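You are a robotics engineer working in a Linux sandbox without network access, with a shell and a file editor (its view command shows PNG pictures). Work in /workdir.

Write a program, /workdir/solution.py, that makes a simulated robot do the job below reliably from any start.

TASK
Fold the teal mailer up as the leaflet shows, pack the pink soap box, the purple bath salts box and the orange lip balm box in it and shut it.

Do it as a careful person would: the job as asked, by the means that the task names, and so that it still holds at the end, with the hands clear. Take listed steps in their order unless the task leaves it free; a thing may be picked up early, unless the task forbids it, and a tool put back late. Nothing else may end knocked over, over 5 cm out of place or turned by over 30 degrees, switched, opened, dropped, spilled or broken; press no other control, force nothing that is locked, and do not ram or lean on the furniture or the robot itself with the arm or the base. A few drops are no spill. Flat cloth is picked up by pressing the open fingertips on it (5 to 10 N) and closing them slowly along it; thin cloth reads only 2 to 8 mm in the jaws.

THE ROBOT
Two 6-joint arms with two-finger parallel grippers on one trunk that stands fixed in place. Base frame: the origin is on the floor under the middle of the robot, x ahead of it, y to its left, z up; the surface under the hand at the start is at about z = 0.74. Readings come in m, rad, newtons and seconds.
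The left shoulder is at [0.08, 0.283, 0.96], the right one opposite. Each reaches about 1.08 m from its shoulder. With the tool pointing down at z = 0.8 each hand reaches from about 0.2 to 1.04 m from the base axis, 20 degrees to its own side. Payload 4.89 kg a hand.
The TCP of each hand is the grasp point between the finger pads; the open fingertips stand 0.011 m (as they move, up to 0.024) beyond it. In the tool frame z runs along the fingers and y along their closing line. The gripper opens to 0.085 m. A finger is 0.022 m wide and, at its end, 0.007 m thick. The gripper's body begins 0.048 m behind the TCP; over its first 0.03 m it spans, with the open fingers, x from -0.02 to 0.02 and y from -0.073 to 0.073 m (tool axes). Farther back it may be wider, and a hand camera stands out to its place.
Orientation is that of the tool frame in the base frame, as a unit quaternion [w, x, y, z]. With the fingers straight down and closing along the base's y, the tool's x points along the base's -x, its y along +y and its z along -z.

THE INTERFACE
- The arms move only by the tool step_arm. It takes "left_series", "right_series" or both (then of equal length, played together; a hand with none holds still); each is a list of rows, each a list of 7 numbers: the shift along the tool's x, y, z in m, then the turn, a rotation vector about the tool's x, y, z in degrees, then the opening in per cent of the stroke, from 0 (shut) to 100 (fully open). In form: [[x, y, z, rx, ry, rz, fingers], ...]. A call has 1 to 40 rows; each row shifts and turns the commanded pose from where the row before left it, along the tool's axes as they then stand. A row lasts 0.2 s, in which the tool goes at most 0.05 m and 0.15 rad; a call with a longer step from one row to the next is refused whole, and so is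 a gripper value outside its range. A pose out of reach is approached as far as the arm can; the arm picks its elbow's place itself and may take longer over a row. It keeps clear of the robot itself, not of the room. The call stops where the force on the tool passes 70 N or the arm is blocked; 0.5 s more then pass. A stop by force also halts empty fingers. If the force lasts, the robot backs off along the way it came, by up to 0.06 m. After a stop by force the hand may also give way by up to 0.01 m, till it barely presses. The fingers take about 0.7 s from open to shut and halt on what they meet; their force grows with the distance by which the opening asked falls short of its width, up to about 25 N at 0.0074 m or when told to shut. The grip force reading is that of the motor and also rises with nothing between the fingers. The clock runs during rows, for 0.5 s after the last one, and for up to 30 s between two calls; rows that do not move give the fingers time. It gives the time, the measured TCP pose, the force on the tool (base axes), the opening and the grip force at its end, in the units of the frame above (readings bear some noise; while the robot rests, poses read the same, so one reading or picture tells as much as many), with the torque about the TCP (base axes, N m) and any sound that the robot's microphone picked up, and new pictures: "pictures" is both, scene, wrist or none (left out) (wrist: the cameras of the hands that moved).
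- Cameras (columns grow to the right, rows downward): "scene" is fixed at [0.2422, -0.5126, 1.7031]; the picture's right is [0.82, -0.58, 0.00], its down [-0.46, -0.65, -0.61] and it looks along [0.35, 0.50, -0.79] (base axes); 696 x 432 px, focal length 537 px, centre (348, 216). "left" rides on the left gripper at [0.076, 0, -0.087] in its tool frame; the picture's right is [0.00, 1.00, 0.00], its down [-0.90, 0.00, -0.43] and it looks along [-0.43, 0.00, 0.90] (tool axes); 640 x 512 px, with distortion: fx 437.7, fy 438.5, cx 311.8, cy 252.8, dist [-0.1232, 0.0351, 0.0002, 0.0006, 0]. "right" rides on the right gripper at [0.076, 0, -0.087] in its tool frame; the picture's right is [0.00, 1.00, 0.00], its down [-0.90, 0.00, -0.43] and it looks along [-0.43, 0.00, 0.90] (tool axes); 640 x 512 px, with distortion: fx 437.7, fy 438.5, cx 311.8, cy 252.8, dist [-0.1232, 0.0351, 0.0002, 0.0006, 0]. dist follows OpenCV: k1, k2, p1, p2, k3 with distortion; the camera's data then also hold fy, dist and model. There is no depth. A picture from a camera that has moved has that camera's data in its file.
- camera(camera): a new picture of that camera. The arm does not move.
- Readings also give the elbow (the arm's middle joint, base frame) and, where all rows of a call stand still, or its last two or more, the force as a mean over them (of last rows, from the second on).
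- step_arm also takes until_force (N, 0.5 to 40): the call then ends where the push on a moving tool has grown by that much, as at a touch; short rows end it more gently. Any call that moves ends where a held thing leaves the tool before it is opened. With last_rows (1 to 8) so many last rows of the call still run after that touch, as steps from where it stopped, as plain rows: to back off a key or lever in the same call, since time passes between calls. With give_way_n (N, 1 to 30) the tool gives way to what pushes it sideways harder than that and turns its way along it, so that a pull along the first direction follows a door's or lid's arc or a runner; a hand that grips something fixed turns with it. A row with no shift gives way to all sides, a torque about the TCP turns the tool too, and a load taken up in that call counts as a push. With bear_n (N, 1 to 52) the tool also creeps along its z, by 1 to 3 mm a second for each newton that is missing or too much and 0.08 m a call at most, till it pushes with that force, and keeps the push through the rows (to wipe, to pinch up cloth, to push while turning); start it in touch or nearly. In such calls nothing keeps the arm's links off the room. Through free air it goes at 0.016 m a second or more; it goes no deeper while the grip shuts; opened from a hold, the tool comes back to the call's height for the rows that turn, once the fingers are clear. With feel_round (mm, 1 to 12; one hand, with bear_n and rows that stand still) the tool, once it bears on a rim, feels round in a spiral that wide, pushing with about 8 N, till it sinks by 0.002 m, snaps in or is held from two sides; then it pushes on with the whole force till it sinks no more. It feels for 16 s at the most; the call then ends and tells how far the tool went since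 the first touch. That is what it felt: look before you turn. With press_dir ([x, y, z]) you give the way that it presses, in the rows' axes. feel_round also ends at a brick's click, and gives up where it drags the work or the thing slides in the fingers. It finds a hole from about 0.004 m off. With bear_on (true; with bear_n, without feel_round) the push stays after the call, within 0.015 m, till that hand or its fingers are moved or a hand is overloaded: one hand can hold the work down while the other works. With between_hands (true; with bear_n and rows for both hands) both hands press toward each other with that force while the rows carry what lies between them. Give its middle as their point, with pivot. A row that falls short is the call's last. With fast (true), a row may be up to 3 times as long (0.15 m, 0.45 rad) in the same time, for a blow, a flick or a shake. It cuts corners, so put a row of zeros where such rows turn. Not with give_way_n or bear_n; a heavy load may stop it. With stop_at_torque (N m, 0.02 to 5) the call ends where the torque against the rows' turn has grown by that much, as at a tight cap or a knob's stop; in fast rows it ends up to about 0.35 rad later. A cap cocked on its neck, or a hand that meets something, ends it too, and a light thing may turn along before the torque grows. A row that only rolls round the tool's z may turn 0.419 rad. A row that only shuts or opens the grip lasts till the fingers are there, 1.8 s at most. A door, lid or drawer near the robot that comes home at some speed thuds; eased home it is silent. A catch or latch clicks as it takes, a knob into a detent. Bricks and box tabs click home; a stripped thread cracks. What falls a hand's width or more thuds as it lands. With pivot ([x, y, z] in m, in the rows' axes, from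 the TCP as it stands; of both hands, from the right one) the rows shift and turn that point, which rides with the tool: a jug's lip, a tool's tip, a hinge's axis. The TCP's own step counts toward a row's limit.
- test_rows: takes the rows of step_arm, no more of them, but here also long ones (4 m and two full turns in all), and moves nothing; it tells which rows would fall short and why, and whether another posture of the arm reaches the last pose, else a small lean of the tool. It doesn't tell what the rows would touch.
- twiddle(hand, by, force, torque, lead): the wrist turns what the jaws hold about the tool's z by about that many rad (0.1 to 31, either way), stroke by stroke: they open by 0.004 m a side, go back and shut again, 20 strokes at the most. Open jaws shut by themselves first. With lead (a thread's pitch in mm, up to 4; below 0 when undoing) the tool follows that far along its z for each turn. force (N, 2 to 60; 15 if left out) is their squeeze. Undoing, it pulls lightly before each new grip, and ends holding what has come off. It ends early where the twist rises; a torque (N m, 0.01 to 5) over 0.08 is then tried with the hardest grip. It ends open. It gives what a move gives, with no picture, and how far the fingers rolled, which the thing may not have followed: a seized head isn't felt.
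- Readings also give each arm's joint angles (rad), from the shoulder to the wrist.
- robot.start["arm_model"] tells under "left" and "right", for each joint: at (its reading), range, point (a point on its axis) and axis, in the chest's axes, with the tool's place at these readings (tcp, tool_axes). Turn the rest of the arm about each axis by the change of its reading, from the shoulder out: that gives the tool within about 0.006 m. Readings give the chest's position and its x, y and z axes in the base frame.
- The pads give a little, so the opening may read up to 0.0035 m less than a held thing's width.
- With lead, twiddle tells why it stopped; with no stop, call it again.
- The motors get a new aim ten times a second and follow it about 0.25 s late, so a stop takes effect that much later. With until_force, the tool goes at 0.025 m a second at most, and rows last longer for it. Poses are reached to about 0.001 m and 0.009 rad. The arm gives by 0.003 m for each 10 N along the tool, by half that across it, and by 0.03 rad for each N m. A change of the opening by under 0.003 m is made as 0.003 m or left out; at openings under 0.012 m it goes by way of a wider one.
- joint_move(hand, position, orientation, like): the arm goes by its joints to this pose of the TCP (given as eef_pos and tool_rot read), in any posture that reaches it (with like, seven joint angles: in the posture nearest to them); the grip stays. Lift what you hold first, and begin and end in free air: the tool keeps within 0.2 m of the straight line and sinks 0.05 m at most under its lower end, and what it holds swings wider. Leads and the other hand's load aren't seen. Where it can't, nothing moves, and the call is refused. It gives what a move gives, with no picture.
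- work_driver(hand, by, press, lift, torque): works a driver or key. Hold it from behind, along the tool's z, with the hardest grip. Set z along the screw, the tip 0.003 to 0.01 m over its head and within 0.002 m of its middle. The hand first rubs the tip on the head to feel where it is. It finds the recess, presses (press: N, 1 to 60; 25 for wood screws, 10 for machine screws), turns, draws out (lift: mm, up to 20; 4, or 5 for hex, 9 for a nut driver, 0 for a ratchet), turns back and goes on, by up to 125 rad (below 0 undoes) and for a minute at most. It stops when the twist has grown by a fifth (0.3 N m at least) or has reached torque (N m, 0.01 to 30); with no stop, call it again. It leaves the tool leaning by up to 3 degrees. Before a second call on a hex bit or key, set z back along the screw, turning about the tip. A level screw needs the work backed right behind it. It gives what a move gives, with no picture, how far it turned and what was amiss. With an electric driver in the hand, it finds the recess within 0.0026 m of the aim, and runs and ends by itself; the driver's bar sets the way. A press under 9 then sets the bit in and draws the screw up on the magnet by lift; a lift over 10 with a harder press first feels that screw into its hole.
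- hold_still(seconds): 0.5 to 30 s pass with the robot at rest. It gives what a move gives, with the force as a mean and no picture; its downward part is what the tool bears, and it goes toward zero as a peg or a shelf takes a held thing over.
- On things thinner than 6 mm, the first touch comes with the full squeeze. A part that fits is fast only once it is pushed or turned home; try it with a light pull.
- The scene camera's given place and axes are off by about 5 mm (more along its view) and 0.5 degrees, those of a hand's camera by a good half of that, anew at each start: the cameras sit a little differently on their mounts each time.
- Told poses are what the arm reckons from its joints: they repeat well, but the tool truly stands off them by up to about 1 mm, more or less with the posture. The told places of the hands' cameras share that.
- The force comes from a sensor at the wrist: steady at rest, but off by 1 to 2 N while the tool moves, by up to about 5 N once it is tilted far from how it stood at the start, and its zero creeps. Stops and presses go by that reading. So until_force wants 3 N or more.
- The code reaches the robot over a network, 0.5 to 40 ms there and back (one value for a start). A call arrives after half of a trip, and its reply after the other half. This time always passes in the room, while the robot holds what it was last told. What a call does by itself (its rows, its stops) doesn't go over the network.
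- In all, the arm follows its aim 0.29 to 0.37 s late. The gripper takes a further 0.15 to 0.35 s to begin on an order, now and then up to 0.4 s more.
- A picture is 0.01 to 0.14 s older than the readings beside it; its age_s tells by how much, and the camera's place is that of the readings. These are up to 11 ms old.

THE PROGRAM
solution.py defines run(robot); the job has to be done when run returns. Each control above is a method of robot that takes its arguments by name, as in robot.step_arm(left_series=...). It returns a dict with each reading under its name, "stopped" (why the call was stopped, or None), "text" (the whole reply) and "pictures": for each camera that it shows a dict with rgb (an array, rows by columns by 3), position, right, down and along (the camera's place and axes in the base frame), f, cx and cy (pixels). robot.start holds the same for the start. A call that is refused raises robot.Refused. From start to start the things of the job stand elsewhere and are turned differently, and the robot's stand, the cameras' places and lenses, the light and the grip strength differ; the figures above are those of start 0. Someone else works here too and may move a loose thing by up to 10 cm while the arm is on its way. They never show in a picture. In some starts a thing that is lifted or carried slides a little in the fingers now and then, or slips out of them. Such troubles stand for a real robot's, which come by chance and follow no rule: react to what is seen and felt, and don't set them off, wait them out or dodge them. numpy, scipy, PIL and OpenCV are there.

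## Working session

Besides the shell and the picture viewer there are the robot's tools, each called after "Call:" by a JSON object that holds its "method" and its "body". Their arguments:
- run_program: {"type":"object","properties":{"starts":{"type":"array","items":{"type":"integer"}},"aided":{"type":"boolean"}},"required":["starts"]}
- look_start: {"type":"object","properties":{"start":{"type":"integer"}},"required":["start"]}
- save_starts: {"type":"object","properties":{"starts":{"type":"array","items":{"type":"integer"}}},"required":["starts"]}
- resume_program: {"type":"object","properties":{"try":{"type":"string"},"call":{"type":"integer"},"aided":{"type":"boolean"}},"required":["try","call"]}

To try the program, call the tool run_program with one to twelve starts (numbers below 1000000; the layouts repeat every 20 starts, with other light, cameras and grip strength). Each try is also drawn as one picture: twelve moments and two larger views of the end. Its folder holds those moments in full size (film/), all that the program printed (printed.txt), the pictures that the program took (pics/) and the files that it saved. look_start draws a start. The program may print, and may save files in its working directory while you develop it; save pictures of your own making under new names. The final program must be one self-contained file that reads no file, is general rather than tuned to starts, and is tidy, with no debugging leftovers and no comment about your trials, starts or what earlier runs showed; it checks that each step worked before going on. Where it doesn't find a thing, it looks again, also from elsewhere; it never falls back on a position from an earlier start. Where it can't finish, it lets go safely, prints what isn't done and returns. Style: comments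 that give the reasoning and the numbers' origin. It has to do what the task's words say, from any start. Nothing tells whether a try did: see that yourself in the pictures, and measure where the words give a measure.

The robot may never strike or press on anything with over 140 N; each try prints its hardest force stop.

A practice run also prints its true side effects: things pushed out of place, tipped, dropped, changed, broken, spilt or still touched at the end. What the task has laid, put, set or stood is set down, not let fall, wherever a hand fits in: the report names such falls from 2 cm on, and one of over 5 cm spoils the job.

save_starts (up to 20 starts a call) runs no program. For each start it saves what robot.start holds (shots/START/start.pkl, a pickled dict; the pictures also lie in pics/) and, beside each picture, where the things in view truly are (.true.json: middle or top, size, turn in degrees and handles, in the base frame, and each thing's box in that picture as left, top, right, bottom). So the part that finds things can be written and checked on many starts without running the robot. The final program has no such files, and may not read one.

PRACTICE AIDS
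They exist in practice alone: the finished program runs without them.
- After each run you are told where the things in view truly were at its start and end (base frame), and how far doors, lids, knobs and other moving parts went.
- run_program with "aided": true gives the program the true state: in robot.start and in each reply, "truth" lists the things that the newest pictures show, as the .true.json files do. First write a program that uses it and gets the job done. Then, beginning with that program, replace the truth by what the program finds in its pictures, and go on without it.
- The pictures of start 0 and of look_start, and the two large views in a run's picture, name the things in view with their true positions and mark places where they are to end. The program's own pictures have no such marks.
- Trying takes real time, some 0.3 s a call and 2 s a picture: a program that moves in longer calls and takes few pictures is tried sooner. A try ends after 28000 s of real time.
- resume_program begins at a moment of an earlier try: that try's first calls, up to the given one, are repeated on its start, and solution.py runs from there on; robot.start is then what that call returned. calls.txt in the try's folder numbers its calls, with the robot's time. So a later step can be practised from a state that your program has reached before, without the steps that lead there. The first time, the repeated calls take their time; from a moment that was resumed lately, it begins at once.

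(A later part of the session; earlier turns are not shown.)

View /workdir/view/scenes0.png

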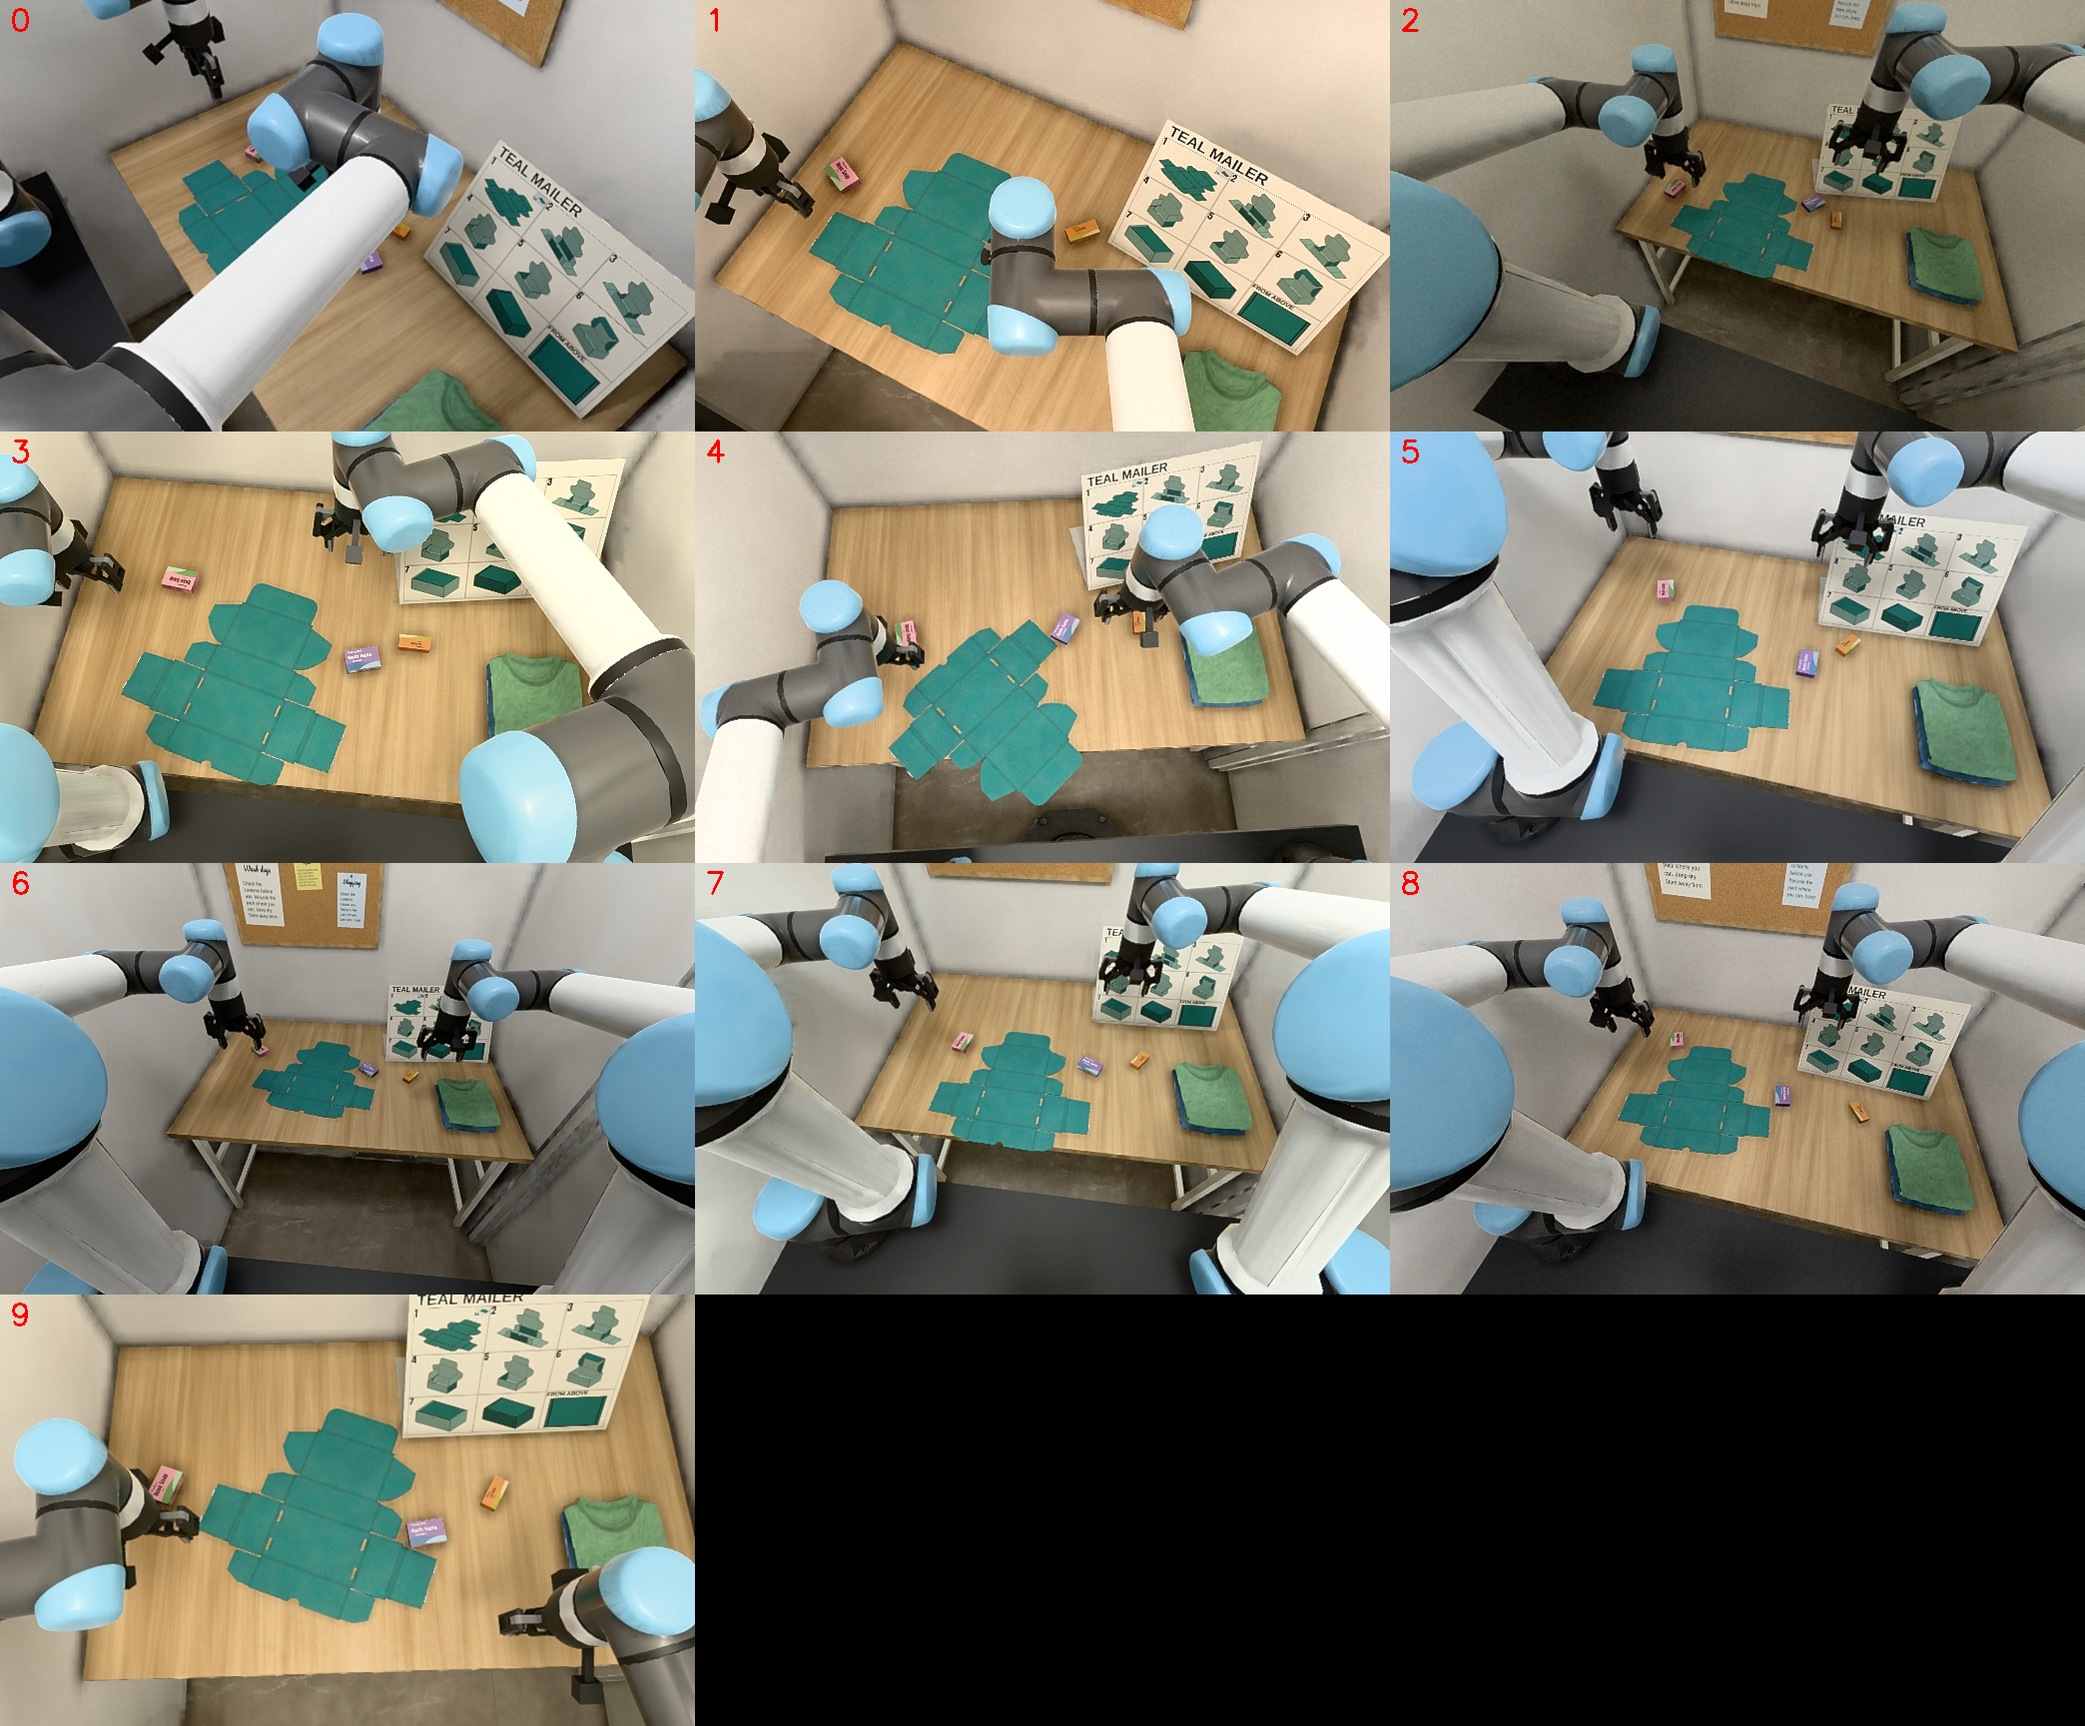

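View /workdir/view/scenes1.png

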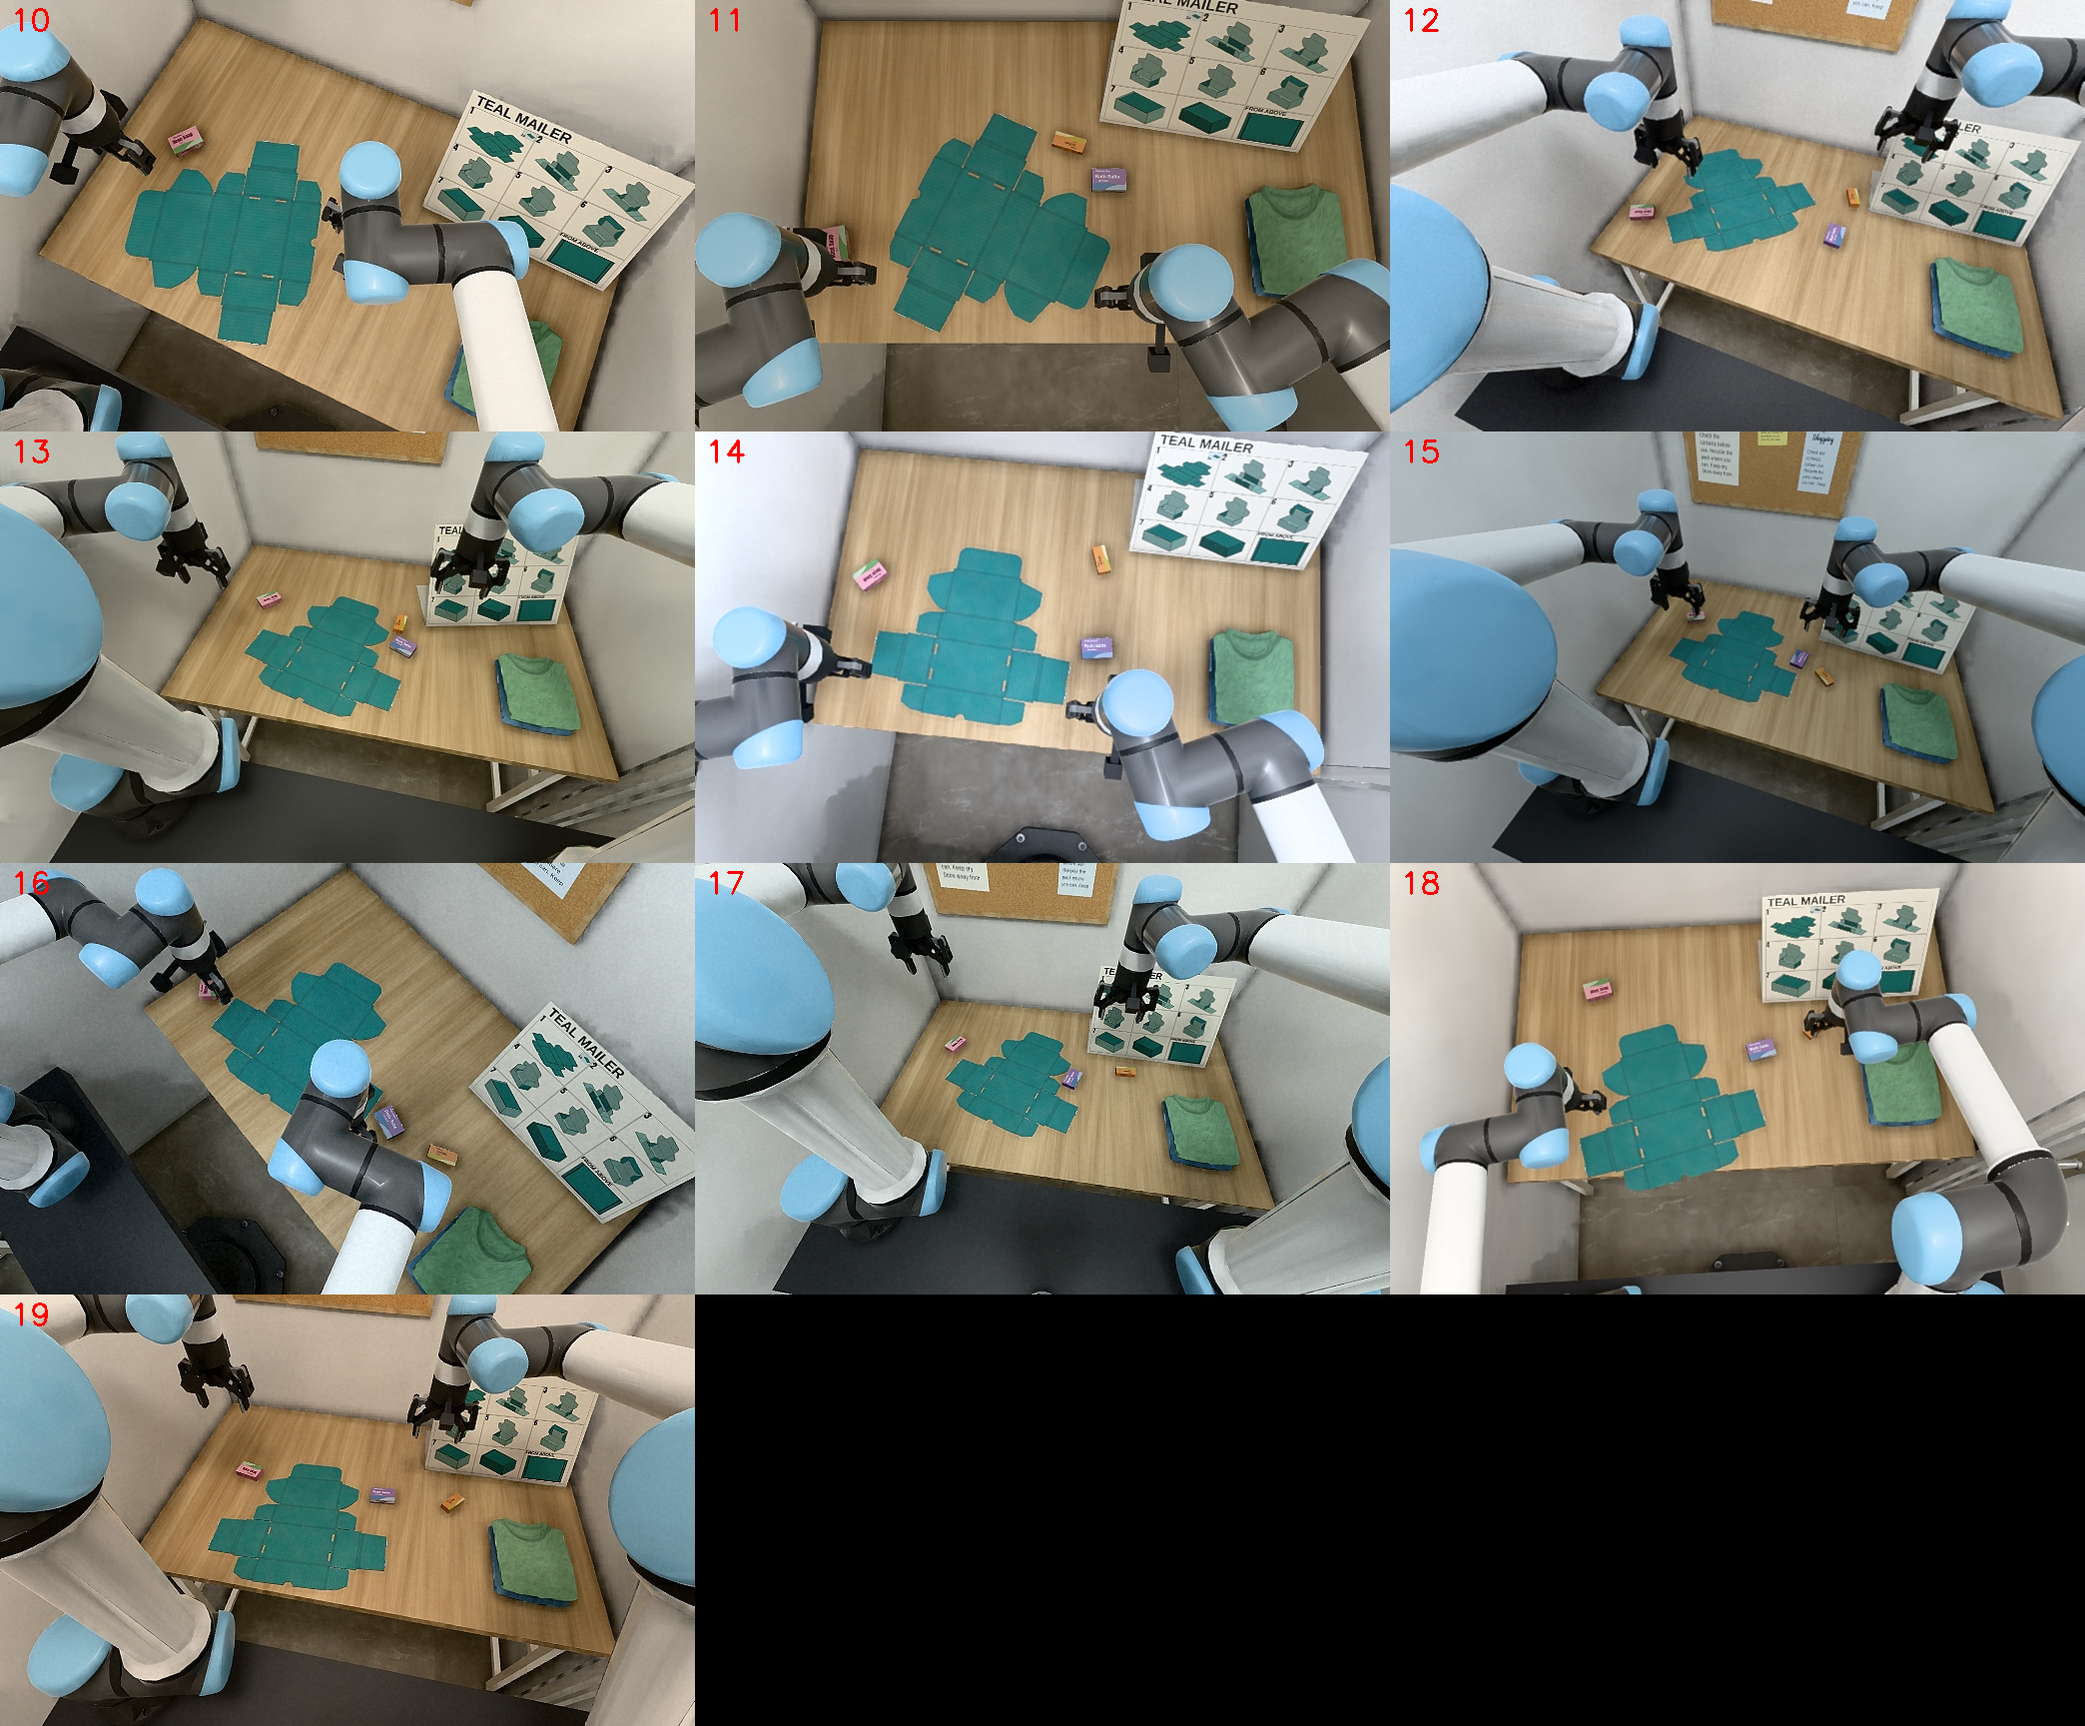

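```bash
cd /workdir; python3 -c "
import json, pickle, numpy as np
names=set()
for i in range(20):
    T={}
    for c in ['scene','left','right']:
        for t in json.load(open(f'shots/{i}/pics/000_{c}.true.json'))['things']:
            T[t['name']]=t; names.add(t['name'])
    d=pickle.load(open(f'shots/{i}/start.pkl','rb'))
    s=f'{i:2d} '
    for n in ['teal mailer','pink soap box','purple bath salts box','orange lip balm box']:
        t=T.get(n)
        s+= f\" | {t['centre']} {t['size']} {t['yaw']:.0f}\" if t else ' | none'
    print(s)
    print('     ', T['teal mailer inside']['size'], d['chest position'], d['chest axes'][0], d['left_eef_pos'], d['right_eef_pos'], d['left_tool_rot'], len(T))
print(sorted(names))
"
```

```text
 0  | [0.478, 0.18, 0.741] [0.186, 0.113, 0.003] -87 | [0.616, 0.372, 0.75] [0.07, 0.046, 0.02] 18 | [0.638, -0.033, 0.749] [0.07, 0.046, 0.018] -104 | [0.736, -0.009, 0.749] [0.066, 0.03, 0.018] 108
      [0.142, 0.086] [0.0001, 0.0002, 0.9597] [1.0, -0.0004, 0.0] [0.5151, 0.3505, 1.0191] [0.553, -0.0926, 1.0671] [0.0, 0.0, 1.0, 0.0] 16
 1  | [0.543, 0.227, 0.741] [0.186, 0.113, 0.003] -89 | [0.663, 0.489, 0.75] [0.07, 0.046, 0.02] -115 | [0.595, -0.053, 0.749] [0.07, 0.046, 0.018] -119 | [0.777, -0.031, 0.749] [0.066, 0.03, 0.018] -44
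      [0.142, 0.086] [0.0002, 0.0002, 0.9599] [1.0, 0.0, 0.0] [0.5033, 0.4062, 0.9934] [0.5601, -0.0184, 0.9743] [0.0, 0.0, 1.0, 0.0] 16
 2  | [0.511, 0.193, 0.741] [0.186, 0.113, 0.003] -93 | [0.622, 0.479, 0.75] [0.07, 0.046, 0.02] 167 | [0.717, -0.006, 0.749] [0.07, 0.046, 0.018] -40 | [0.665, -0.091, 0.749] [0.066, 0.03, 0.018] 6
      [0.142, 0.086] [0.0001, -0.0, 0.96] [1.0, -0.0004, 0.0] [0.4483, 0.3366, 1.0027] [0.5563, -0.0691, 1.0731] [0.001, 0.001, 1.0, 0.0] 16
 3  | [0.34, 0.201, 0.741] [0.186, 0.113, 0.003] -105 | [0.621, 0.366, 0.75] [0.07, 0.046, 0.02] 83 | [0.471, -0.051, 0.749] [0.07, 0.046, 0.018] -75 | [0.519, -0.158, 0.749] [0.066, 0.03, 0.018] 89
      [0.142, 0.086] [0.0, -0.0, 0.9599] [1.0, -0.0004, 0.0] [0.4782, 0.4356, 0.9729] [0.5597, -0.0311, 1.04] [0.0, 0.0, 1.0, 0.0] 16
 4  | [0.497, 0.249, 0.741] [0.186, 0.113, 0.003] 132 | [0.653, 0.419, 0.75] [0.07, 0.046, 0.02] -169 | [0.654, 0.025, 0.749] [0.07, 0.046, 0.018] -32 | [0.664, -0.162, 0.749] [0.066, 0.03, 0.018] -3
      [0.142, 0.086] [-0.0001, 0.0, 0.9601] [1.0, -0.0004, 0.0] [0.508, 0.3843, 0.9733] [0.555, -0.0759, 1.0473] [-0.001, -0.001, 1.0, -0.001] 16
 5  | [0.351, 0.2, 0.741] [0.186, 0.113, 0.003] -85 | [0.664, 0.373, 0.75] [0.07, 0.046, 0.02] 19 | [0.5, -0.055, 0.749] [0.07, 0.046, 0.018] -2 | [0.58, -0.154, 0.749] [0.066, 0.03, 0.018] -36
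      [0.142, 0.086] [0.0, 0.0002, 0.9601] [1.0, -0.0004, 0.0] [0.5997, 0.3863, 1.0059] [0.594, -0.0777, 1.0152] [0.0, 0.0, 1.0, 0.0] 16
 6  | [0.742, 0.197, 0.741] [0.186, 0.113, 0.003] -100 | [0.94, 0.46, 0.75] [0.07, 0.046, 0.02] -129 | [0.854, -0.009, 0.749] [0.07, 0.046, 0.018] -127 | [0.828, -0.174, 0.749] [0.066, 0.03, 0.018] -39
      [0.142, 0.086] [-0.0, 0.0, 0.9602] [1.0, -0.0004, 0.0] [0.5937, 0.3423, 1.0452] [0.6341, -0.2018, 1.0095] [0.001, 0.0, 1.0, -0.001] 16
 7  | [0.408, 0.163, 0.741] [0.186, 0.113, 0.003] -93 | [0.625, 0.359, 0.75] [0.07, 0.046, 0.02] -13 | [0.574, -0.062, 0.749] [0.07, 0.046, 0.018] -116 | [0.615, -0.217, 0.749] [0.066, 0.03, 0.018] 144
      [0.142, 0.086] [0.0001, -0.0001, 0.9602] [1.0, -0.0004, 0.0] [0.5303, 0.4045, 0.9903] [0.644, -0.1222, 0.9901] [-0.001, 0.002, 1.0, 0.0] 16
 8  | [0.425, 0.25, 0.741] [0.186, 0.113, 0.003] -84 | [0.71, 0.412, 0.75] [0.07, 0.046, 0.02] -160 | [0.546, -0.004, 0.749] [0.07, 0.046, 0.018] -172 | [0.536, -0.238, 0.749] [0.066, 0.03, 0.018] -149
      [0.142, 0.086] [0.0, 0.0002, 0.9599] [1.0, -0.0004, 0.0] [0.4813, 0.4127, 1.0021] [0.5917, -0.0613, 1.0224] [0.0, 0.001, 1.0, 0.0] 16
 9  | [0.74, 0.166, 0.741] [0.186, 0.113, 0.003] -111 | [0.866, 0.461, 0.75] [0.07, 0.046, 0.02] -21 | [0.755, -0.046, 0.749] [0.07, 0.046, 0.018] -83 | [0.831, -0.187, 0.749] [0.066, 0.03, 0.018] -31
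      [0.142, 0.086] [-0.0001, -0.0001, 0.9599] [1.0, -0.0004, 0.0] [0.6841, 0.3828, 1.0262] [0.5391, -0.1532, 1.0373] [0.0, 0.0, 1.0, 0.0] 16
10  | [0.539, 0.219, 0.741] [0.186, 0.113, 0.003] 18 | [0.668, 0.481, 0.75] [0.07, 0.046, 0.02] -36 | [0.565, 0.0, 0.749] [0.07, 0.046, 0.018] 11 | [0.629, -0.125, 0.749] [0.066, 0.03, 0.018] -159
      [0.142, 0.086] [-0.0, -0.0001, 0.9601] [1.0, 0.0, 0.0] [0.4945, 0.4012, 1.0596] [0.5601, -0.0102, 0.9796] [0.0, 0.0, 1.0, -0.001] 16
11  | [0.749, 0.305, 0.741] [0.186, 0.113, 0.003] 155 | [0.692, 0.566, 0.75] [0.07, 0.046, 0.02] 11 | [0.827, 0.017, 0.749] [0.07, 0.046, 0.018] -91 | [0.907, 0.098, 0.749] [0.066, 0.03, 0.018] 73
      [0.142, 0.086] [0.0, 0.0001, 0.9602] [1.0, -0.0004, 0.0] [0.5939, 0.4652, 1.027] [0.5603, 0.008, 1.037] [0.0, 0.0, 1.0, 0.0] 16
12  | [0.585, 0.232, 0.741] [0.186, 0.113, 0.003] -50 | [0.465, 0.511, 0.75] [0.07, 0.046, 0.02] 115 | [0.585, -0.05, 0.749] [0.07, 0.046, 0.018] -5 | [0.755, -0.08, 0.749] [0.066, 0.03, 0.018] 17
      [0.142, 0.086] [-0.0, 0.0001, 0.9601] [1.0, -0.0004, 0.0] [0.4368, 0.351, 1.0092] [0.6301, -0.1211, 1.043] [0.0, 0.0, 1.0, 0.0] 16
13  | [0.474, 0.183, 0.741] [0.186, 0.113, 0.003] -103 | [0.697, 0.415, 0.75] [0.07, 0.046, 0.02] 135 | [0.586, -0.045, 0.749] [0.07, 0.046, 0.018] -114 | [0.676, -0.028, 0.749] [0.066, 0.03, 0.018] -9
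      [0.142, 0.086] [-0.0001, -0.0001, 0.9602] [1.0, -0.0004, 0.0] [0.4882, 0.4502, 1.0047] [0.5443, -0.1339, 1.0276] [0.0, 0.0, 1.0, 0.0] 16
14  | [0.664, 0.241, 0.741] [0.186, 0.113, 0.003] -94 | [0.861, 0.505, 0.75] [0.07, 0.046, 0.02] 135 | [0.735, -0.048, 0.749] [0.07, 0.046, 0.018] -83 | [0.953, -0.042, 0.749] [0.066, 0.03, 0.018] 18
      [0.142, 0.086] [0.0001, 0.0, 0.9599] [1.0, -0.0004, 0.0] [0.5922, 0.4228, 1.0408] [0.5578, -0.0522, 1.0664] [-0.001, 0.0, 1.0, 0.0] 16
15  | [0.543, 0.241, 0.741] [0.186, 0.113, 0.003] -95 | [0.728, 0.456, 0.75] [0.07, 0.046, 0.02] -64 | [0.633, 0.011, 0.749] [0.07, 0.046, 0.018] 167 | [0.578, -0.081, 0.749] [0.066, 0.03, 0.018] -137
      [0.142, 0.086] [0.0001, -0.0, 0.9601] [1.0, 0.0, 0.0] [0.4885, 0.3604, 1.0119] [0.5592, -0.0344, 0.9749] [0.0, 0.0, 1.0, 0.0] 16
16  | [0.613, 0.222, 0.741] [0.186, 0.113, 0.003] -75 | [0.568, 0.524, 0.75] [0.07, 0.046, 0.02] 49 | [0.68, -0.052, 0.749] [0.07, 0.046, 0.018] -103 | [0.721, -0.19, 0.749] [0.066, 0.03, 0.018] -61
      [0.142, 0.086] [0.0002, 0.0, 0.9601] [1.0, -0.0004, 0.0] [0.5443, 0.3655, 1.0003] [0.5596, -0.0368, 1.0323] [0.001, -0.002, 1.0, -0.003] 16
17  | [0.456, 0.188, 0.741] [0.186, 0.113, 0.003] -108 | [0.636, 0.432, 0.75] [0.07, 0.046, 0.02] 154 | [0.538, -0.017, 0.749] [0.07, 0.046, 0.018] -21 | [0.594, -0.199, 0.749] [0.066, 0.03, 0.018] 92
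      [0.142, 0.086] [-0.0001, 0.0002, 0.9601] [1.0, -0.0004, 0.0] [0.5989, 0.4049, 1.0811] [0.5485, -0.1144, 1.0288] [0.0, 0.001, 1.0, 0.001] 16
18  | [0.503, 0.179, 0.741] [0.186, 0.113, 0.003] -77 | [0.905, 0.371, 0.75] [0.07, 0.046, 0.02] 104 | [0.707, -0.056, 0.749] [0.07, 0.046, 0.018] -78 | [0.762, -0.204, 0.749] [0.066, 0.03, 0.018] 127
      [0.142, 0.086] [0.0, 0.0001, 0.9598] [1.0, -0.0004, 0.0] [0.4951, 0.3519, 1.015] [0.6579, -0.2104, 0.9744] [0.0, 0.0, 1.0, -0.001] 16
19  | [0.442, 0.231, 0.741] [0.186, 0.113, 0.003] -87 | [0.66, 0.445, 0.75] [0.07, 0.046, 0.02] 78 | [0.641, 0.035, 0.749] [0.07, 0.046, 0.018] -85 | [0.652, -0.165, 0.749] [0.066, 0.03, 0.018] -42
      [0.142, 0.086] [-0.0001, -0.0001, 0.96] [1.0, -0.0004, 0.0] [0.5758, 0.4047, 1.0523] [0.6431, -0.0702, 0.9876] [0.0, 0.0, 1.0, 0.0] 16
['mailer leaflet', 'orange lip balm box', 'pink soap box', 'purple bath salts box', 'small folded blue t-shirt', 'small folded green t-shirt', 'teal mailer', 'teal mailer back wall', 'teal mailer front wall', 'teal mailer inside', 'teal mailer left back ear', 'teal mailer left front ear', 'teal mailer left inner wall', 'teal mailer left lid wing', 'teal mailer left outer wall', 'teal mailer left wall top', 'teal mailer lid', 'teal mailer right back ear', 'teal mailer right front ear', 'teal mailer right inner wall', 'teal mailer right lid wing', 'teal mailer right outer wall', 'teal mailer right wall top', 'teal mailer tuck flap']
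```

```bash
cd /workdir; python3 -c "
import json
for i in range(20):
    T={}
    for c in ['scene','left','right']:
        for t in json.load(open(f'shots/{i}/pics/000_{c}.true.json'))['things']:
            T[t['name']]=t
    for n in ['mailer leaflet','small folded green t-shirt','teal mailer tuck flap']:
        if n in T: print(i, {k:v for k,v in T[n].items() if k!='box'})
"; cat shots/*/pics/000_left.json | tr '}' '\n' | cut -c1-330 | head -8
```

```text
3 {'name': 'teal mailer tuck flap', 'centre': [0.591, 0.134, 0.741], 'handles': [[0.612, 0.129, 0.741]], 'moves': 'turns', 'axis': [-0.26, -0.97, 0.0], 'pivot': [0.563, 0.141, 0.741], 'now': -0.0, 'shut_open': [90.0, 0.0]}
5 {'name': 'mailer leaflet', 'centre': [0.743, -0.278, 0.873], 'size': [0.42, 0.193, 0.265], 'yaw': -88.0, 'tilt': 0, 'foot_top_z': [0.74, 1.005]}
5 {'name': 'teal mailer tuck flap', 'centre': [0.61, 0.223, 0.741], 'handles': [[0.631, 0.224, 0.741]], 'moves': 'turns', 'axis': [0.09, -1.0, 0.0], 'pivot': [0.581, 0.22, 0.741], 'now': -0.0, 'shut_open': [90.0, 0.0]}
6 {'name': 'small folded green t-shirt', 'centre': [0.703, -0.353, 0.771], 'size': [0.189, 0.229, 0.021], 'yaw': -89.0, 'tilt': 0, 'foot_top_z': [0.761, 0.782]}
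7 {'name': 'mailer leaflet', 'centre': [0.872, -0.272, 0.873], 'size': [0.42, 0.193, 0.265], 'yaw': -89.0, 'tilt': 0, 'foot_top_z': [0.74, 1.005]}
8 {'name': 'mailer leaflet', 'centre': [0.747, -0.256, 0.873], 'size': [0.42, 0.193, 0.265], 'yaw': -95.0, 'tilt': 0, 'foot_top_z': [0.74, 1.005]}
9 {'name': 'small folded green t-shirt', 'centre': [0.703, -0.403, 0.771], 'size': [0.189, 0.229, 0.021], 'yaw': -89.0, 'tilt': 0, 'foot_top_z': [0.761, 0.782]}
10 {'name': 'teal mailer tuck flap', 'centre': [0.459, 0.467, 0.741], 'handles': [[0.453, 0.487, 0.741]], 'moves': 'turns', 'axis': [0.95, 0.31, 0.0], 'pivot': [0.468, 0.439, 0.741], 'now': -0.0, 'shut_open': [90.0, 0.0]}
11 {'name': 'teal mailer tuck flap', 'centre': [0.64, 0.069, 0.741], 'handles': [[0.631, 0.05, 0.741]], 'moves': 'turns', 'axis': [-0.91, 0.42, 0.0], 'pivot': [0.652, 0.095, 0.741], 'now': -0.0, 'shut_open': [90.0, 0.0]}
12 {'name': 'mailer leaflet', 'centre': [0.825, -0.34, 0.873], 'size': [0.42, 0.193, 0.265], 'yaw': -88.0, 'tilt': 0, 'foot_top_z': [0.74, 1.005]}
17 {'name': 'mailer leaflet', 'centre': [0.758, -0.274, 0.873], 'size': [0.42, 0.193, 0.265], 'yaw': -92.0, 'tilt': 0, 'foot_top_z': [0.74, 1.005]}
18 {'name': 'mailer leaflet', 'centre': [0.94, -0.279, 0.873], 'size': [0.42, 0.193, 0.265], 'yaw': -90.0, 'tilt': 0, 'foot_top_z': [0.74, 1.005]}
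18 {'name': 'small folded green t-shirt', 'centre': [0.603, -0.403, 0.771], 'size': [0.189, 0.229, 0.021], 'yaw': -89.0, 'tilt': 0, 'foot_top_z': [0.761, 0.782]}
19 {'name': 'mailer leaflet', 'centre': [0.877, -0.288, 0.873], 'size': [0.42, 0.193, 0.265], 'yaw': -89.0, 'tilt': 0, 'foot_top_z': [0.74, 1.005]}
{"position": [0.439, 0.3516, 1.1061], "right": [0.0011, 1.0, -0.0021], "down": [0.9025, -0.0001, 0.4307], "along": [0.4307, -0.0023, -0.9026], "f": 437.7, "cx": 311.8, "cy": 252.8, "fy": 438.5, "dist": [-0.1232, 0.0351, 0.0002, 0.0006, 0], "model": "radial", "age_s": 0.018
{"position": [0.4271, 0.405, 1.0806], "right": [-0.0005, 1.0, -0.0008], "down": [0.9024, 0.0008, 0.431], "along": [0.431, -0.0006, -0.9024], "f": 437.7, "cx": 311.8, "cy": 252.8, "fy": 438.5, "dist": [-0.1232, 0.0351, 0.0002, 0.0006, 0], "model": "radial", "age_s": 0.02
{"position": [0.4174, 0.4013, 1.1464], "right": [0.0003, 1.0, -0.0023], "down": [0.9026, 0.0007, 0.4306], "along": [0.4306, -0.0022, -0.9026], "f": 437.7, "cx": 311.8, "cy": 252.8, "fy": 438.5, "dist": [-0.1232, 0.0351, 0.0002, 0.0006, 0], "model": "radial", "age_s": 0.081
{"position": [0.5178, 0.4662, 1.1141], "right": [0.0001, 1.0, 0.0005], "down": [0.9039, -0.0004, 0.4277], "along": [0.4277, 0.0004, -0.9039], "f": 437.7, "cx": 311.8, "cy": 252.8, "fy": 438.5, "dist": [-0.1232, 0.0351, 0.0002, 0.0006, 0], "model": "radial", "age_s": 0.024
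{"position": [0.3599, 0.3503, 1.0964], "right": [-0.0003, 1.0, 0.0003], "down": [0.9023, 0.0001, 0.4311], "along": [0.4311, 0.0004, -0.9023], "f": 437.7, "cx": 311.8, "cy": 252.8, "fy": 438.5, "dist": [-0.1232, 0.0351, 0.0002, 0.0006, 0], "model": "radial", "age_s": 0.03
{"position": [0.4122, 0.451, 1.0917], "right": [-0.0009, 1.0, -0.001], "down": [0.9028, 0.0013, 0.43], "along": [0.43, -0.0005, -0.9028], "f": 437.7, "cx": 311.8, "cy": 252.8, "fy": 438.5, "dist": [-0.1232, 0.0351, 0.0002, 0.0006, 0], "model": "radial", "age_s": 0.044
{"position": [0.5151, 0.4223, 1.1279], "right": [0.0016, 1.0, -0.001], "down": [0.9029, -0.001, 0.4298], "along": [0.4298, -0.0016, -0.9029], "f": 437.7, "cx": 311.8, "cy": 252.8, "fy": 438.5, "dist": [-0.1232, 0.0351, 0.0002, 0.0006, 0], "model": "radial", "age_s": 0.036
{"position": [0.4118, 0.3613, 1.0989], "right": [-0.0, 1.0, 0.0013], "down": [0.9032, -0.0005, 0.4292], "along": [0.4292, 0.0012, -0.9032], "f": 437.7, "cx": 311.8, "cy": 252.8, "fy": 438.5, "dist": [-0.1232, 0.0351, 0.0002, 0.0006, 0], "model": "radial", "age_s": 0.03
```

```bash
cd /workdir; mkdir -p dev; cat > dev/base0.py <<'EOF'
import numpy as np, cv2, pickle, time
from scipy.spatial.transform import Rotation as Rot

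def quat2R(q): return Rot.from_quat([q[1],q[2],q[3],q[0]]).as_matrix()
def unit(v): v=np.asarray(v,float); return v/np.linalg.norm(v)
def frame(z,y):
    z=unit(z); y=np.asarray(y,float); y=unit(y-z*(y@z)); return np.column_stack([np.cross(y,z),y,z])
DOWN=frame([0,0,-1],[0,1,0])
class Bot:
    def __init__(s,robot):
        s.r=robot; s.last=robot.start
        s.g={h:min(100,robot.start[h+'_width']/0.085*100) for h in('left','right')}
    def pose(s,h): return np.array(s.last[h+'_eef_pos']),quat2R(s.last[h+'_tool_rot'])
    def go(s,h,p,R,g=None,step=0.04,**kw):
        p0,R0=s.pose(h); p=np.asarray(p,float)
        if g is not None: s.g[h]=g
        rv=Rot.from_matrix(R0.T@R).as_rotvec()
        n=int(max(1,np.ceil(np.linalg.norm(p-p0)/step),np.ceil(np.linalg.norm(rv)/0.13)))
        rows=[];Rc=R0
        for i in range(n):
            rows.append(list(Rc.T@(p-p0)/n)+list(np.degrees(rv/n))+[s.g[h]])
            Rc=Rc@Rot.from_rotvec(rv/n).as_matrix()
        for i in range(0,n,40):
            s.last=s.r.step_arm(**{h+'_series':[[float(x) for x in r] for r in rows[i:i+40]]},**kw)
        return s.last
EOF
cat dev/base0.py > solution.py; cat >> solution.py <<'EOF'
def run(robot):
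    b=Bot(robot)
    def look(h,target,dist,along,name):
        along=unit(along)
        # camera looks along [-0.43,0,0.9] in tool frame
        Rc=frame(along,[0,1,0])
        R=Rc@Rot.from_rotvec([0,np.arctan2(0.43,0.9),0]).as_matrix()
        p=np.array(target)-along*dist-R@np.array([0.076,0,-0.087])
        t=time.time()
        r=b.go(h,p,R); print(name,p.round(4),r['text'],time.time()-t)
        pic=robot.camera(camera=h)
        print(pic.keys())
        pickle.dump(pic['pictures'][h],open(name+'.pkl','wb'))
    look('right',[0.743,-0.278,0.83],0.40,[1,0,-0.9],'leaf0')
    k=0
    for z,x in((0.91,0.76),(0.83,0.715),(0.76,0.67)):
      for y in (-0.15,-0.278,-0.40):
        k+=1
        look('right',[x,y,z],0.20,[1,0,-0.9],'leaf%d'%k)
    b.go('right',[0.45,-0.3,1.1],DOWN)
    look('left',[0.45,0.2,0.74],0.5,[0.2,0,-1],'blank0')
    k=0
    for x in (0.33,0.45,0.57):
      for y in (0.08,0.2,0.32):
        k+=1
        look('left',[x,y,0.74],0.24,[0.2,0,-1],'blank%d'%k)
EOF
```

```text
(no output)
```

Call:
{"method": "run_program", "body": {"starts": [5], "aided": true}}

```text
start 5: the program ran to its end; ended at 42 s after 41 calls; force stops 0; side effects: none; picture: runs/002_start5/film.png
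truly, at the start (base frame, m): teal mailer middle [0.351, 0.2, 0.741], turned -85.0 degrees; pink soap box middle [0.664, 0.373, 0.75], turned 19.0 degrees; teal mailer inside top [0.355, 0.2, 0.743], turned -85.0 degrees; purple bath salts box middle [0.5, -0.055, 0.749], turned -2.0 degrees; orange lip balm box middle [0.58, -0.154, 0.749], turned -36.0 degrees; teal mailer left lid wing middle [0.518, 0.321, 0.741], turned to 0.0 degrees (shut 90.0, open 0.0); teal mailer tuck flap middle [0.61, 0.223, 0.741], turned to -0.0 degrees (shut 90.0, open 0.0); mailer leaflet middle [0.743, -0.278, 0.873], turned -88.0 degrees; teal mailer left back ear middle [0.428, 0.322, 0.741], turned to 0.0 degrees (shut 90.0, open 0.0); teal mailer lid middle [0.527, 0.215, 0.741], turned to -0.0 degrees (shut 90.0, open 0.0); teal mailer right lid wing middle [0.536, 0.11, 0.741], turned to 0.0 degrees (shut 90.0, open 0.0); teal mailer right back ear middle [0.448, 0.093, 0.741], turned to 0.0 degrees (shut 90.0, open 0.0); teal mailer back wall middle [0.44, 0.208, 0.741], turned to -0.0 degrees (shut 90.0, open 0.0); teal mailer right inner wall middle [0.368, 0.004, 0.741], turned to 0.0 degrees (shut 90.0, open 0.0); teal mailer left wall top middle [0.337, 0.361, 0.741], turned to 0.0 degrees (shut 90.0, open 0.0); teal mailer right wall top middle [0.365, 0.039, 0.741], turned to 0.0 degrees (shut 90.0, open 0.0)
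truly, at the end (base frame, m): teal mailer middle [0.351, 0.2, 0.741], turned -85.0 degrees; pink soap box middle [0.664, 0.373, 0.75], turned 19.0 degrees; teal mailer inside top [0.355, 0.2, 0.743], turned -85.0 degrees; purple bath salts box middle [0.5, -0.055, 0.749], turned -2.0 degrees; orange lip balm box middle [0.58, -0.154, 0.749], turned -36.0 degrees; teal mailer left lid wing middle [0.518, 0.321, 0.741], turned to 0.0 degrees (shut 90.0, open 0.0); teal mailer tuck flap middle [0.61, 0.223, 0.741], turned to -0.0 degrees (shut 90.0, open 0.0); teal mailer lid middle [0.527, 0.215, 0.741], turned to -0.0 degrees (shut 90.0, open 0.0); teal mailer left back ear middle [0.428, 0.322, 0.741], turned to 0.0 degrees (shut 90.0, open 0.0); teal mailer back wall middle [0.44, 0.208, 0.741], turned to -0.0 degrees (shut 90.0, open 0.0); teal mailer right lid wing middle [0.536, 0.11, 0.741], turned to 0.0 degrees (shut 90.0, open 0.0); teal mailer left outer wall middle [0.34, 0.325, 0.741], turned to -0.0 degrees (shut 90.0, open 0.0); teal mailer left wall top middle [0.337, 0.361, 0.741], turned to 0.0 degrees (shut 90.0, open 0.0); teal mailer left inner wall middle [0.334, 0.396, 0.741], turned to 0.0 degrees (shut 90.0, open 0.0); teal mailer right back ear middle [0.448, 0.093, 0.741], turned to 0.0 degrees (shut 90.0, open 0.0); teal mailer left front ear middle [0.254, 0.307, 0.741], turned to -0.0 degrees (shut 90.0, open 0.0)
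truly, parts that move: teal mailer left lid wing turns from 90 (shut) to 0 (open) degrees: 0 at the start, 0 to 0 on the way, 0 at the end; teal mailer tuck flap turns from 90 (shut) to 0 (open) degrees: -0 at the start, -0 to -0 on the way, -0 at the end; teal mailer left back ear turns from 90 (shut) to 0 (open) degrees: 0 at the start, 0 to 0 on the way, 0 at the end; teal mailer lid turns from 90 (shut) to 0 (open) degrees: -0 at the start, -0 to -0 on the way, -0 at the end; teal mailer right lid wing turns from 90 (shut) to 0 (open) degrees: 0 at the start, 0 to 0 on the way, 0 at the end; teal mailer right back ear turns from 90 (shut) to 0 (open) degrees: 0 at the start, 0 to 0 on the way, 0 at the end; teal mailer back wall turns from 90 (shut) to 0 (open) degrees: -0 at the start, -0 to -0 on the way, -0 at the end; teal mailer right inner wall turns from 90 (shut) to 0 (open) degrees: 0 at the start, 0 to 0 on the way, 0 at the end
.553, 1.854, 1.497, 0.326]
left_elbow: [0.263, 0.3411, 1.3251]
right_eef_pos: [0.4516, -0.299, 1.1008]
right_tool_rot: [-0.002, 0.003, 1.0, -0.003]
right_force: [-0.1, -0.1, 0.4]
right_moment: [0.01, -0.02, -0.01]
right_width: 0.0852
right_grasp_force: 0.1
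right_joint angles: [-0.03, -0.244, 0.0, 1.888, 1.642, 1.576, -0.026]
right_elbow: [-0.0421, -0.4099, 1.3719]
left joints allow a turn about the tool's z of: [3.316, -2.618]
chest position: [0.0, 0.0002, 0.9601]
chest axes: [[1.0, -0.0001, 0.0], [0.0001, 1.0, 0.0], [0.0, 0.0, 1.0]]
head pan, tilt: [0.22, 0.955] 1.731508731842041
dict_keys(['stopped', 'text', 'taken', 'truth', 'pictures'])
blank8 [0.5752 0.2    0.8723] time_s: 40.8
left_eef_pos: [0.5747, 0.2009, 0.8719]
left_tool_rot: [-0.121, 0.001, 0.993, -0.003]
left_force: [0.2, 0.8, -0.1]
left_moment: [-0.11, 0.04, 0.0]
left_width: 0.0852
left_grasp_force: 0.1
left_joint angles: [0.143, 0.422, 0.0, 1.733, 1.916, 1.529, 0.134]
left_elbow: [0.232, 0.388, 1.3481]
right_eef_pos: [0.4516, -0.2986, 1.1009]
right_tool_rot: [-0.002, 0.003, 1.0, -0.003]
right_force: [0.4, 0.0, 0.6]
right_moment: [0.0, 0.05, 0.0]
right_width: 0.0852
right_grasp_force: 0.1
right_joint angles: [-0.03, -0.244, 0.0, 1.888, 1.642, 1.576, -0.026]
right_elbow: [-0.0421, -0.4099, 1.3719]
left joints allow a turn about the tool's z of: [3.142, -2.793]
chest position: [0.0, 0.0003, 0.9601]
chest axes: [[1.0, 0.0001, 0.0], [-0.0001, 1.0, -0.0001], [0.0, 0.0001, 1.0]]
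head pan, tilt: [0.22, 0.955] 1.0796453952789307
dict_keys(['stopped', 'text', 'taken', 'truth', 'pictures'])
blank9 [0.5752 0.32   0.8723] time_s: 42.1
left_eef_pos: [0.5753, 0.3199, 0.8721]
left_tool_rot: [-0.126, 0.001, 0.992, -0.002]
left_force: [0.1, 0.6, 0.7]
left_moment: [-0.08, 0.01, 0.01]
left_width: 0.0852
left_grasp_force: 0.1
left_joint angles: [-0.059, 0.365, 0.0, 1.819, 1.93, 1.583, -0.059]
left_elbow: [0.2121, 0.4221, 1.357]
right_eef_pos: [0.4515, -0.2986, 1.1009]
right_tool_rot: [-0.002, 0.003, 1.0, -0.003]
right_force: [0.0, -0.5, 0.8]
right_moment: [0.06, -0.01, 0.0]
right_width: 0.0852
right_grasp_force: 0.0
right_joint angles: [-0.03, -0.244, 0.0, 1.888, 1.642, 1.576, -0.024]
right_elbow: [-0.0421, -0.4099, 1.3719]
left joints allow a turn about the tool's z of: [2.967, -2.967]
chest position: [-0.0001, 0.0002, 0.9601]
chest axes: [[1.0, 0.0001, 0.0001], [-0.0001, 1.0, 0.0], [-0.0001, 0.0, 1.0]]
head pan, tilt: [0.22, 0.955] 1.2277069091796875
dict_keys(['stopped', 'text', 'taken', 'truth', 'pictures'])
```

```bash
cd /workdir; ls runs/002_start5 runs/002_start5/pics | head -80; cat runs/002_start5/calls.txt | head; head -30 runs/002_start5/printed.txt
```

```text
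runs/002_start5:
blank0.pkl
blank1.pkl
blank2.pkl
blank3.pkl
blank4.pkl
blank5.pkl
blank6.pkl
blank7.pkl
blank8.pkl
blank9.pkl
calls.txt
film
film.png
leaf0.pkl
leaf1.pkl
leaf2.pkl
leaf3.pkl
leaf4.pkl
leaf5.pkl
leaf6.pkl
leaf7.pkl
leaf8.pkl
leaf9.pkl
pics
printed.txt
solution.py

runs/002_start5/pics:
000_left.json
000_left.png
000_right.json
000_right.png
000_scene.json
000_scene.png
002_right.json
002_right.png
004_right.json
004_right.png
007_right.json
007_right.png
009_right.json
009_right.png
011_right.json
011_right.png
014_right.json
014_right.png
016_right.json
016_right.png
018_right.json
018_right.png
021_right.json
021_right.png
023_right.json
023_right.png
027_left.json
027_left.png
029_left.json
029_left.png
031_left.json
031_left.png
034_left.json
034_left.png
036_left.json
036_left.png
038_left.json
038_left.png
041_left.json
041_left.png
043_left.json
043_left.png
045_left.json
045_left.png
047_left.json
047_left.png
1 2.0 s step_arm
2 2.0 s camera
3 4.8 s step_arm
4 4.8 s camera
5 7.2 s step_arm
6 7.2 s camera
7 8.7 s step_arm
8 8.7 s camera
9 11.6 s step_arm
10 11.7 s camera
leaf0 [ 0.5492 -0.278   1.0462] time_s: 2.0
left_eef_pos: [0.5997, 0.3862, 1.0059]
left_tool_rot: [0.0, 0.001, 1.0, 0.0]
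left_force: [-0.8, 0.0, -0.4]
left_moment: [0.0, -0.11, -0.03]
left_width: 0.0852
left_grasp_force: 0.0
left_joint angles: [-0.188, 0.131, 0.0, 1.787, 1.918, 1.571, -0.188]
left_elbow: [0.116, 0.4231, 1.381]
right_eef_pos: [0.5493, -0.2784, 1.0457]
right_tool_rot: [0.197, 0.0, 0.98, -0.001]
right_force: [-0.5, 0.3, 1.0]
right_moment: [-0.03, 0.0, 0.0]
right_width: 0.0852
right_grasp_force: 0.0
right_joint angles: [0.021, -0.131, 0.0, 2.096, 2.361, 1.58, 0.017]
right_elbow: [0.0039, -0.414, 1.381]
right joints allow a turn about the tool's z of: [2.967, -2.967]
chest position: [0.0, 0.0002, 0.9601]
chest axes: [[1.0, -0.0001, 0.0], [0.0001, 1.0, 0.0], [0.0, 0.0, 1.0]]
head pan, tilt: [0.22, 0.955] 1.5075085163116455
dict_keys(['stopped', 'text', 'taken', 'truth', 'pictures'])
leaf1 [ 0.7148 -0.15    0.9925] time_s: 4.8
left_eef_pos: [0.5996, 0.3864, 1.006]
left_tool_rot: [0.0, 0.0, 1.0, 0.0]
left_force: [-0.3, 0.6, -0.2]
left_moment: [-0.09, -0.05, 0.0]
left_width: 0.0852
left_grasp_force: 0.1
left_joint angles: [-0.188, 0.131, 0.0, 1.787, 1.918, 1.571, -0.19]
```

```bash
cd /workdir; python3 -c "
import cv2, numpy as np, pickle
L=[pickle.load(open(f'runs/002_start5/leaf{i}.pkl','rb'))['rgb'][:,:,::-1] for i in range(10)]
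cv2.imwrite('view/leaf0.png',cv2.resize(L[0],None,fx=2,fy=2,interpolation=cv2.INTER_CUBIC)[::-1,::-1])
g=np.vstack([np.hstack([l[::-1,::-1] for l in L[1+r*3:4+r*3]]) for r in range(3)])
cv2.imwrite('view/leafs.png',g)
"
```

```text
(no output)
```

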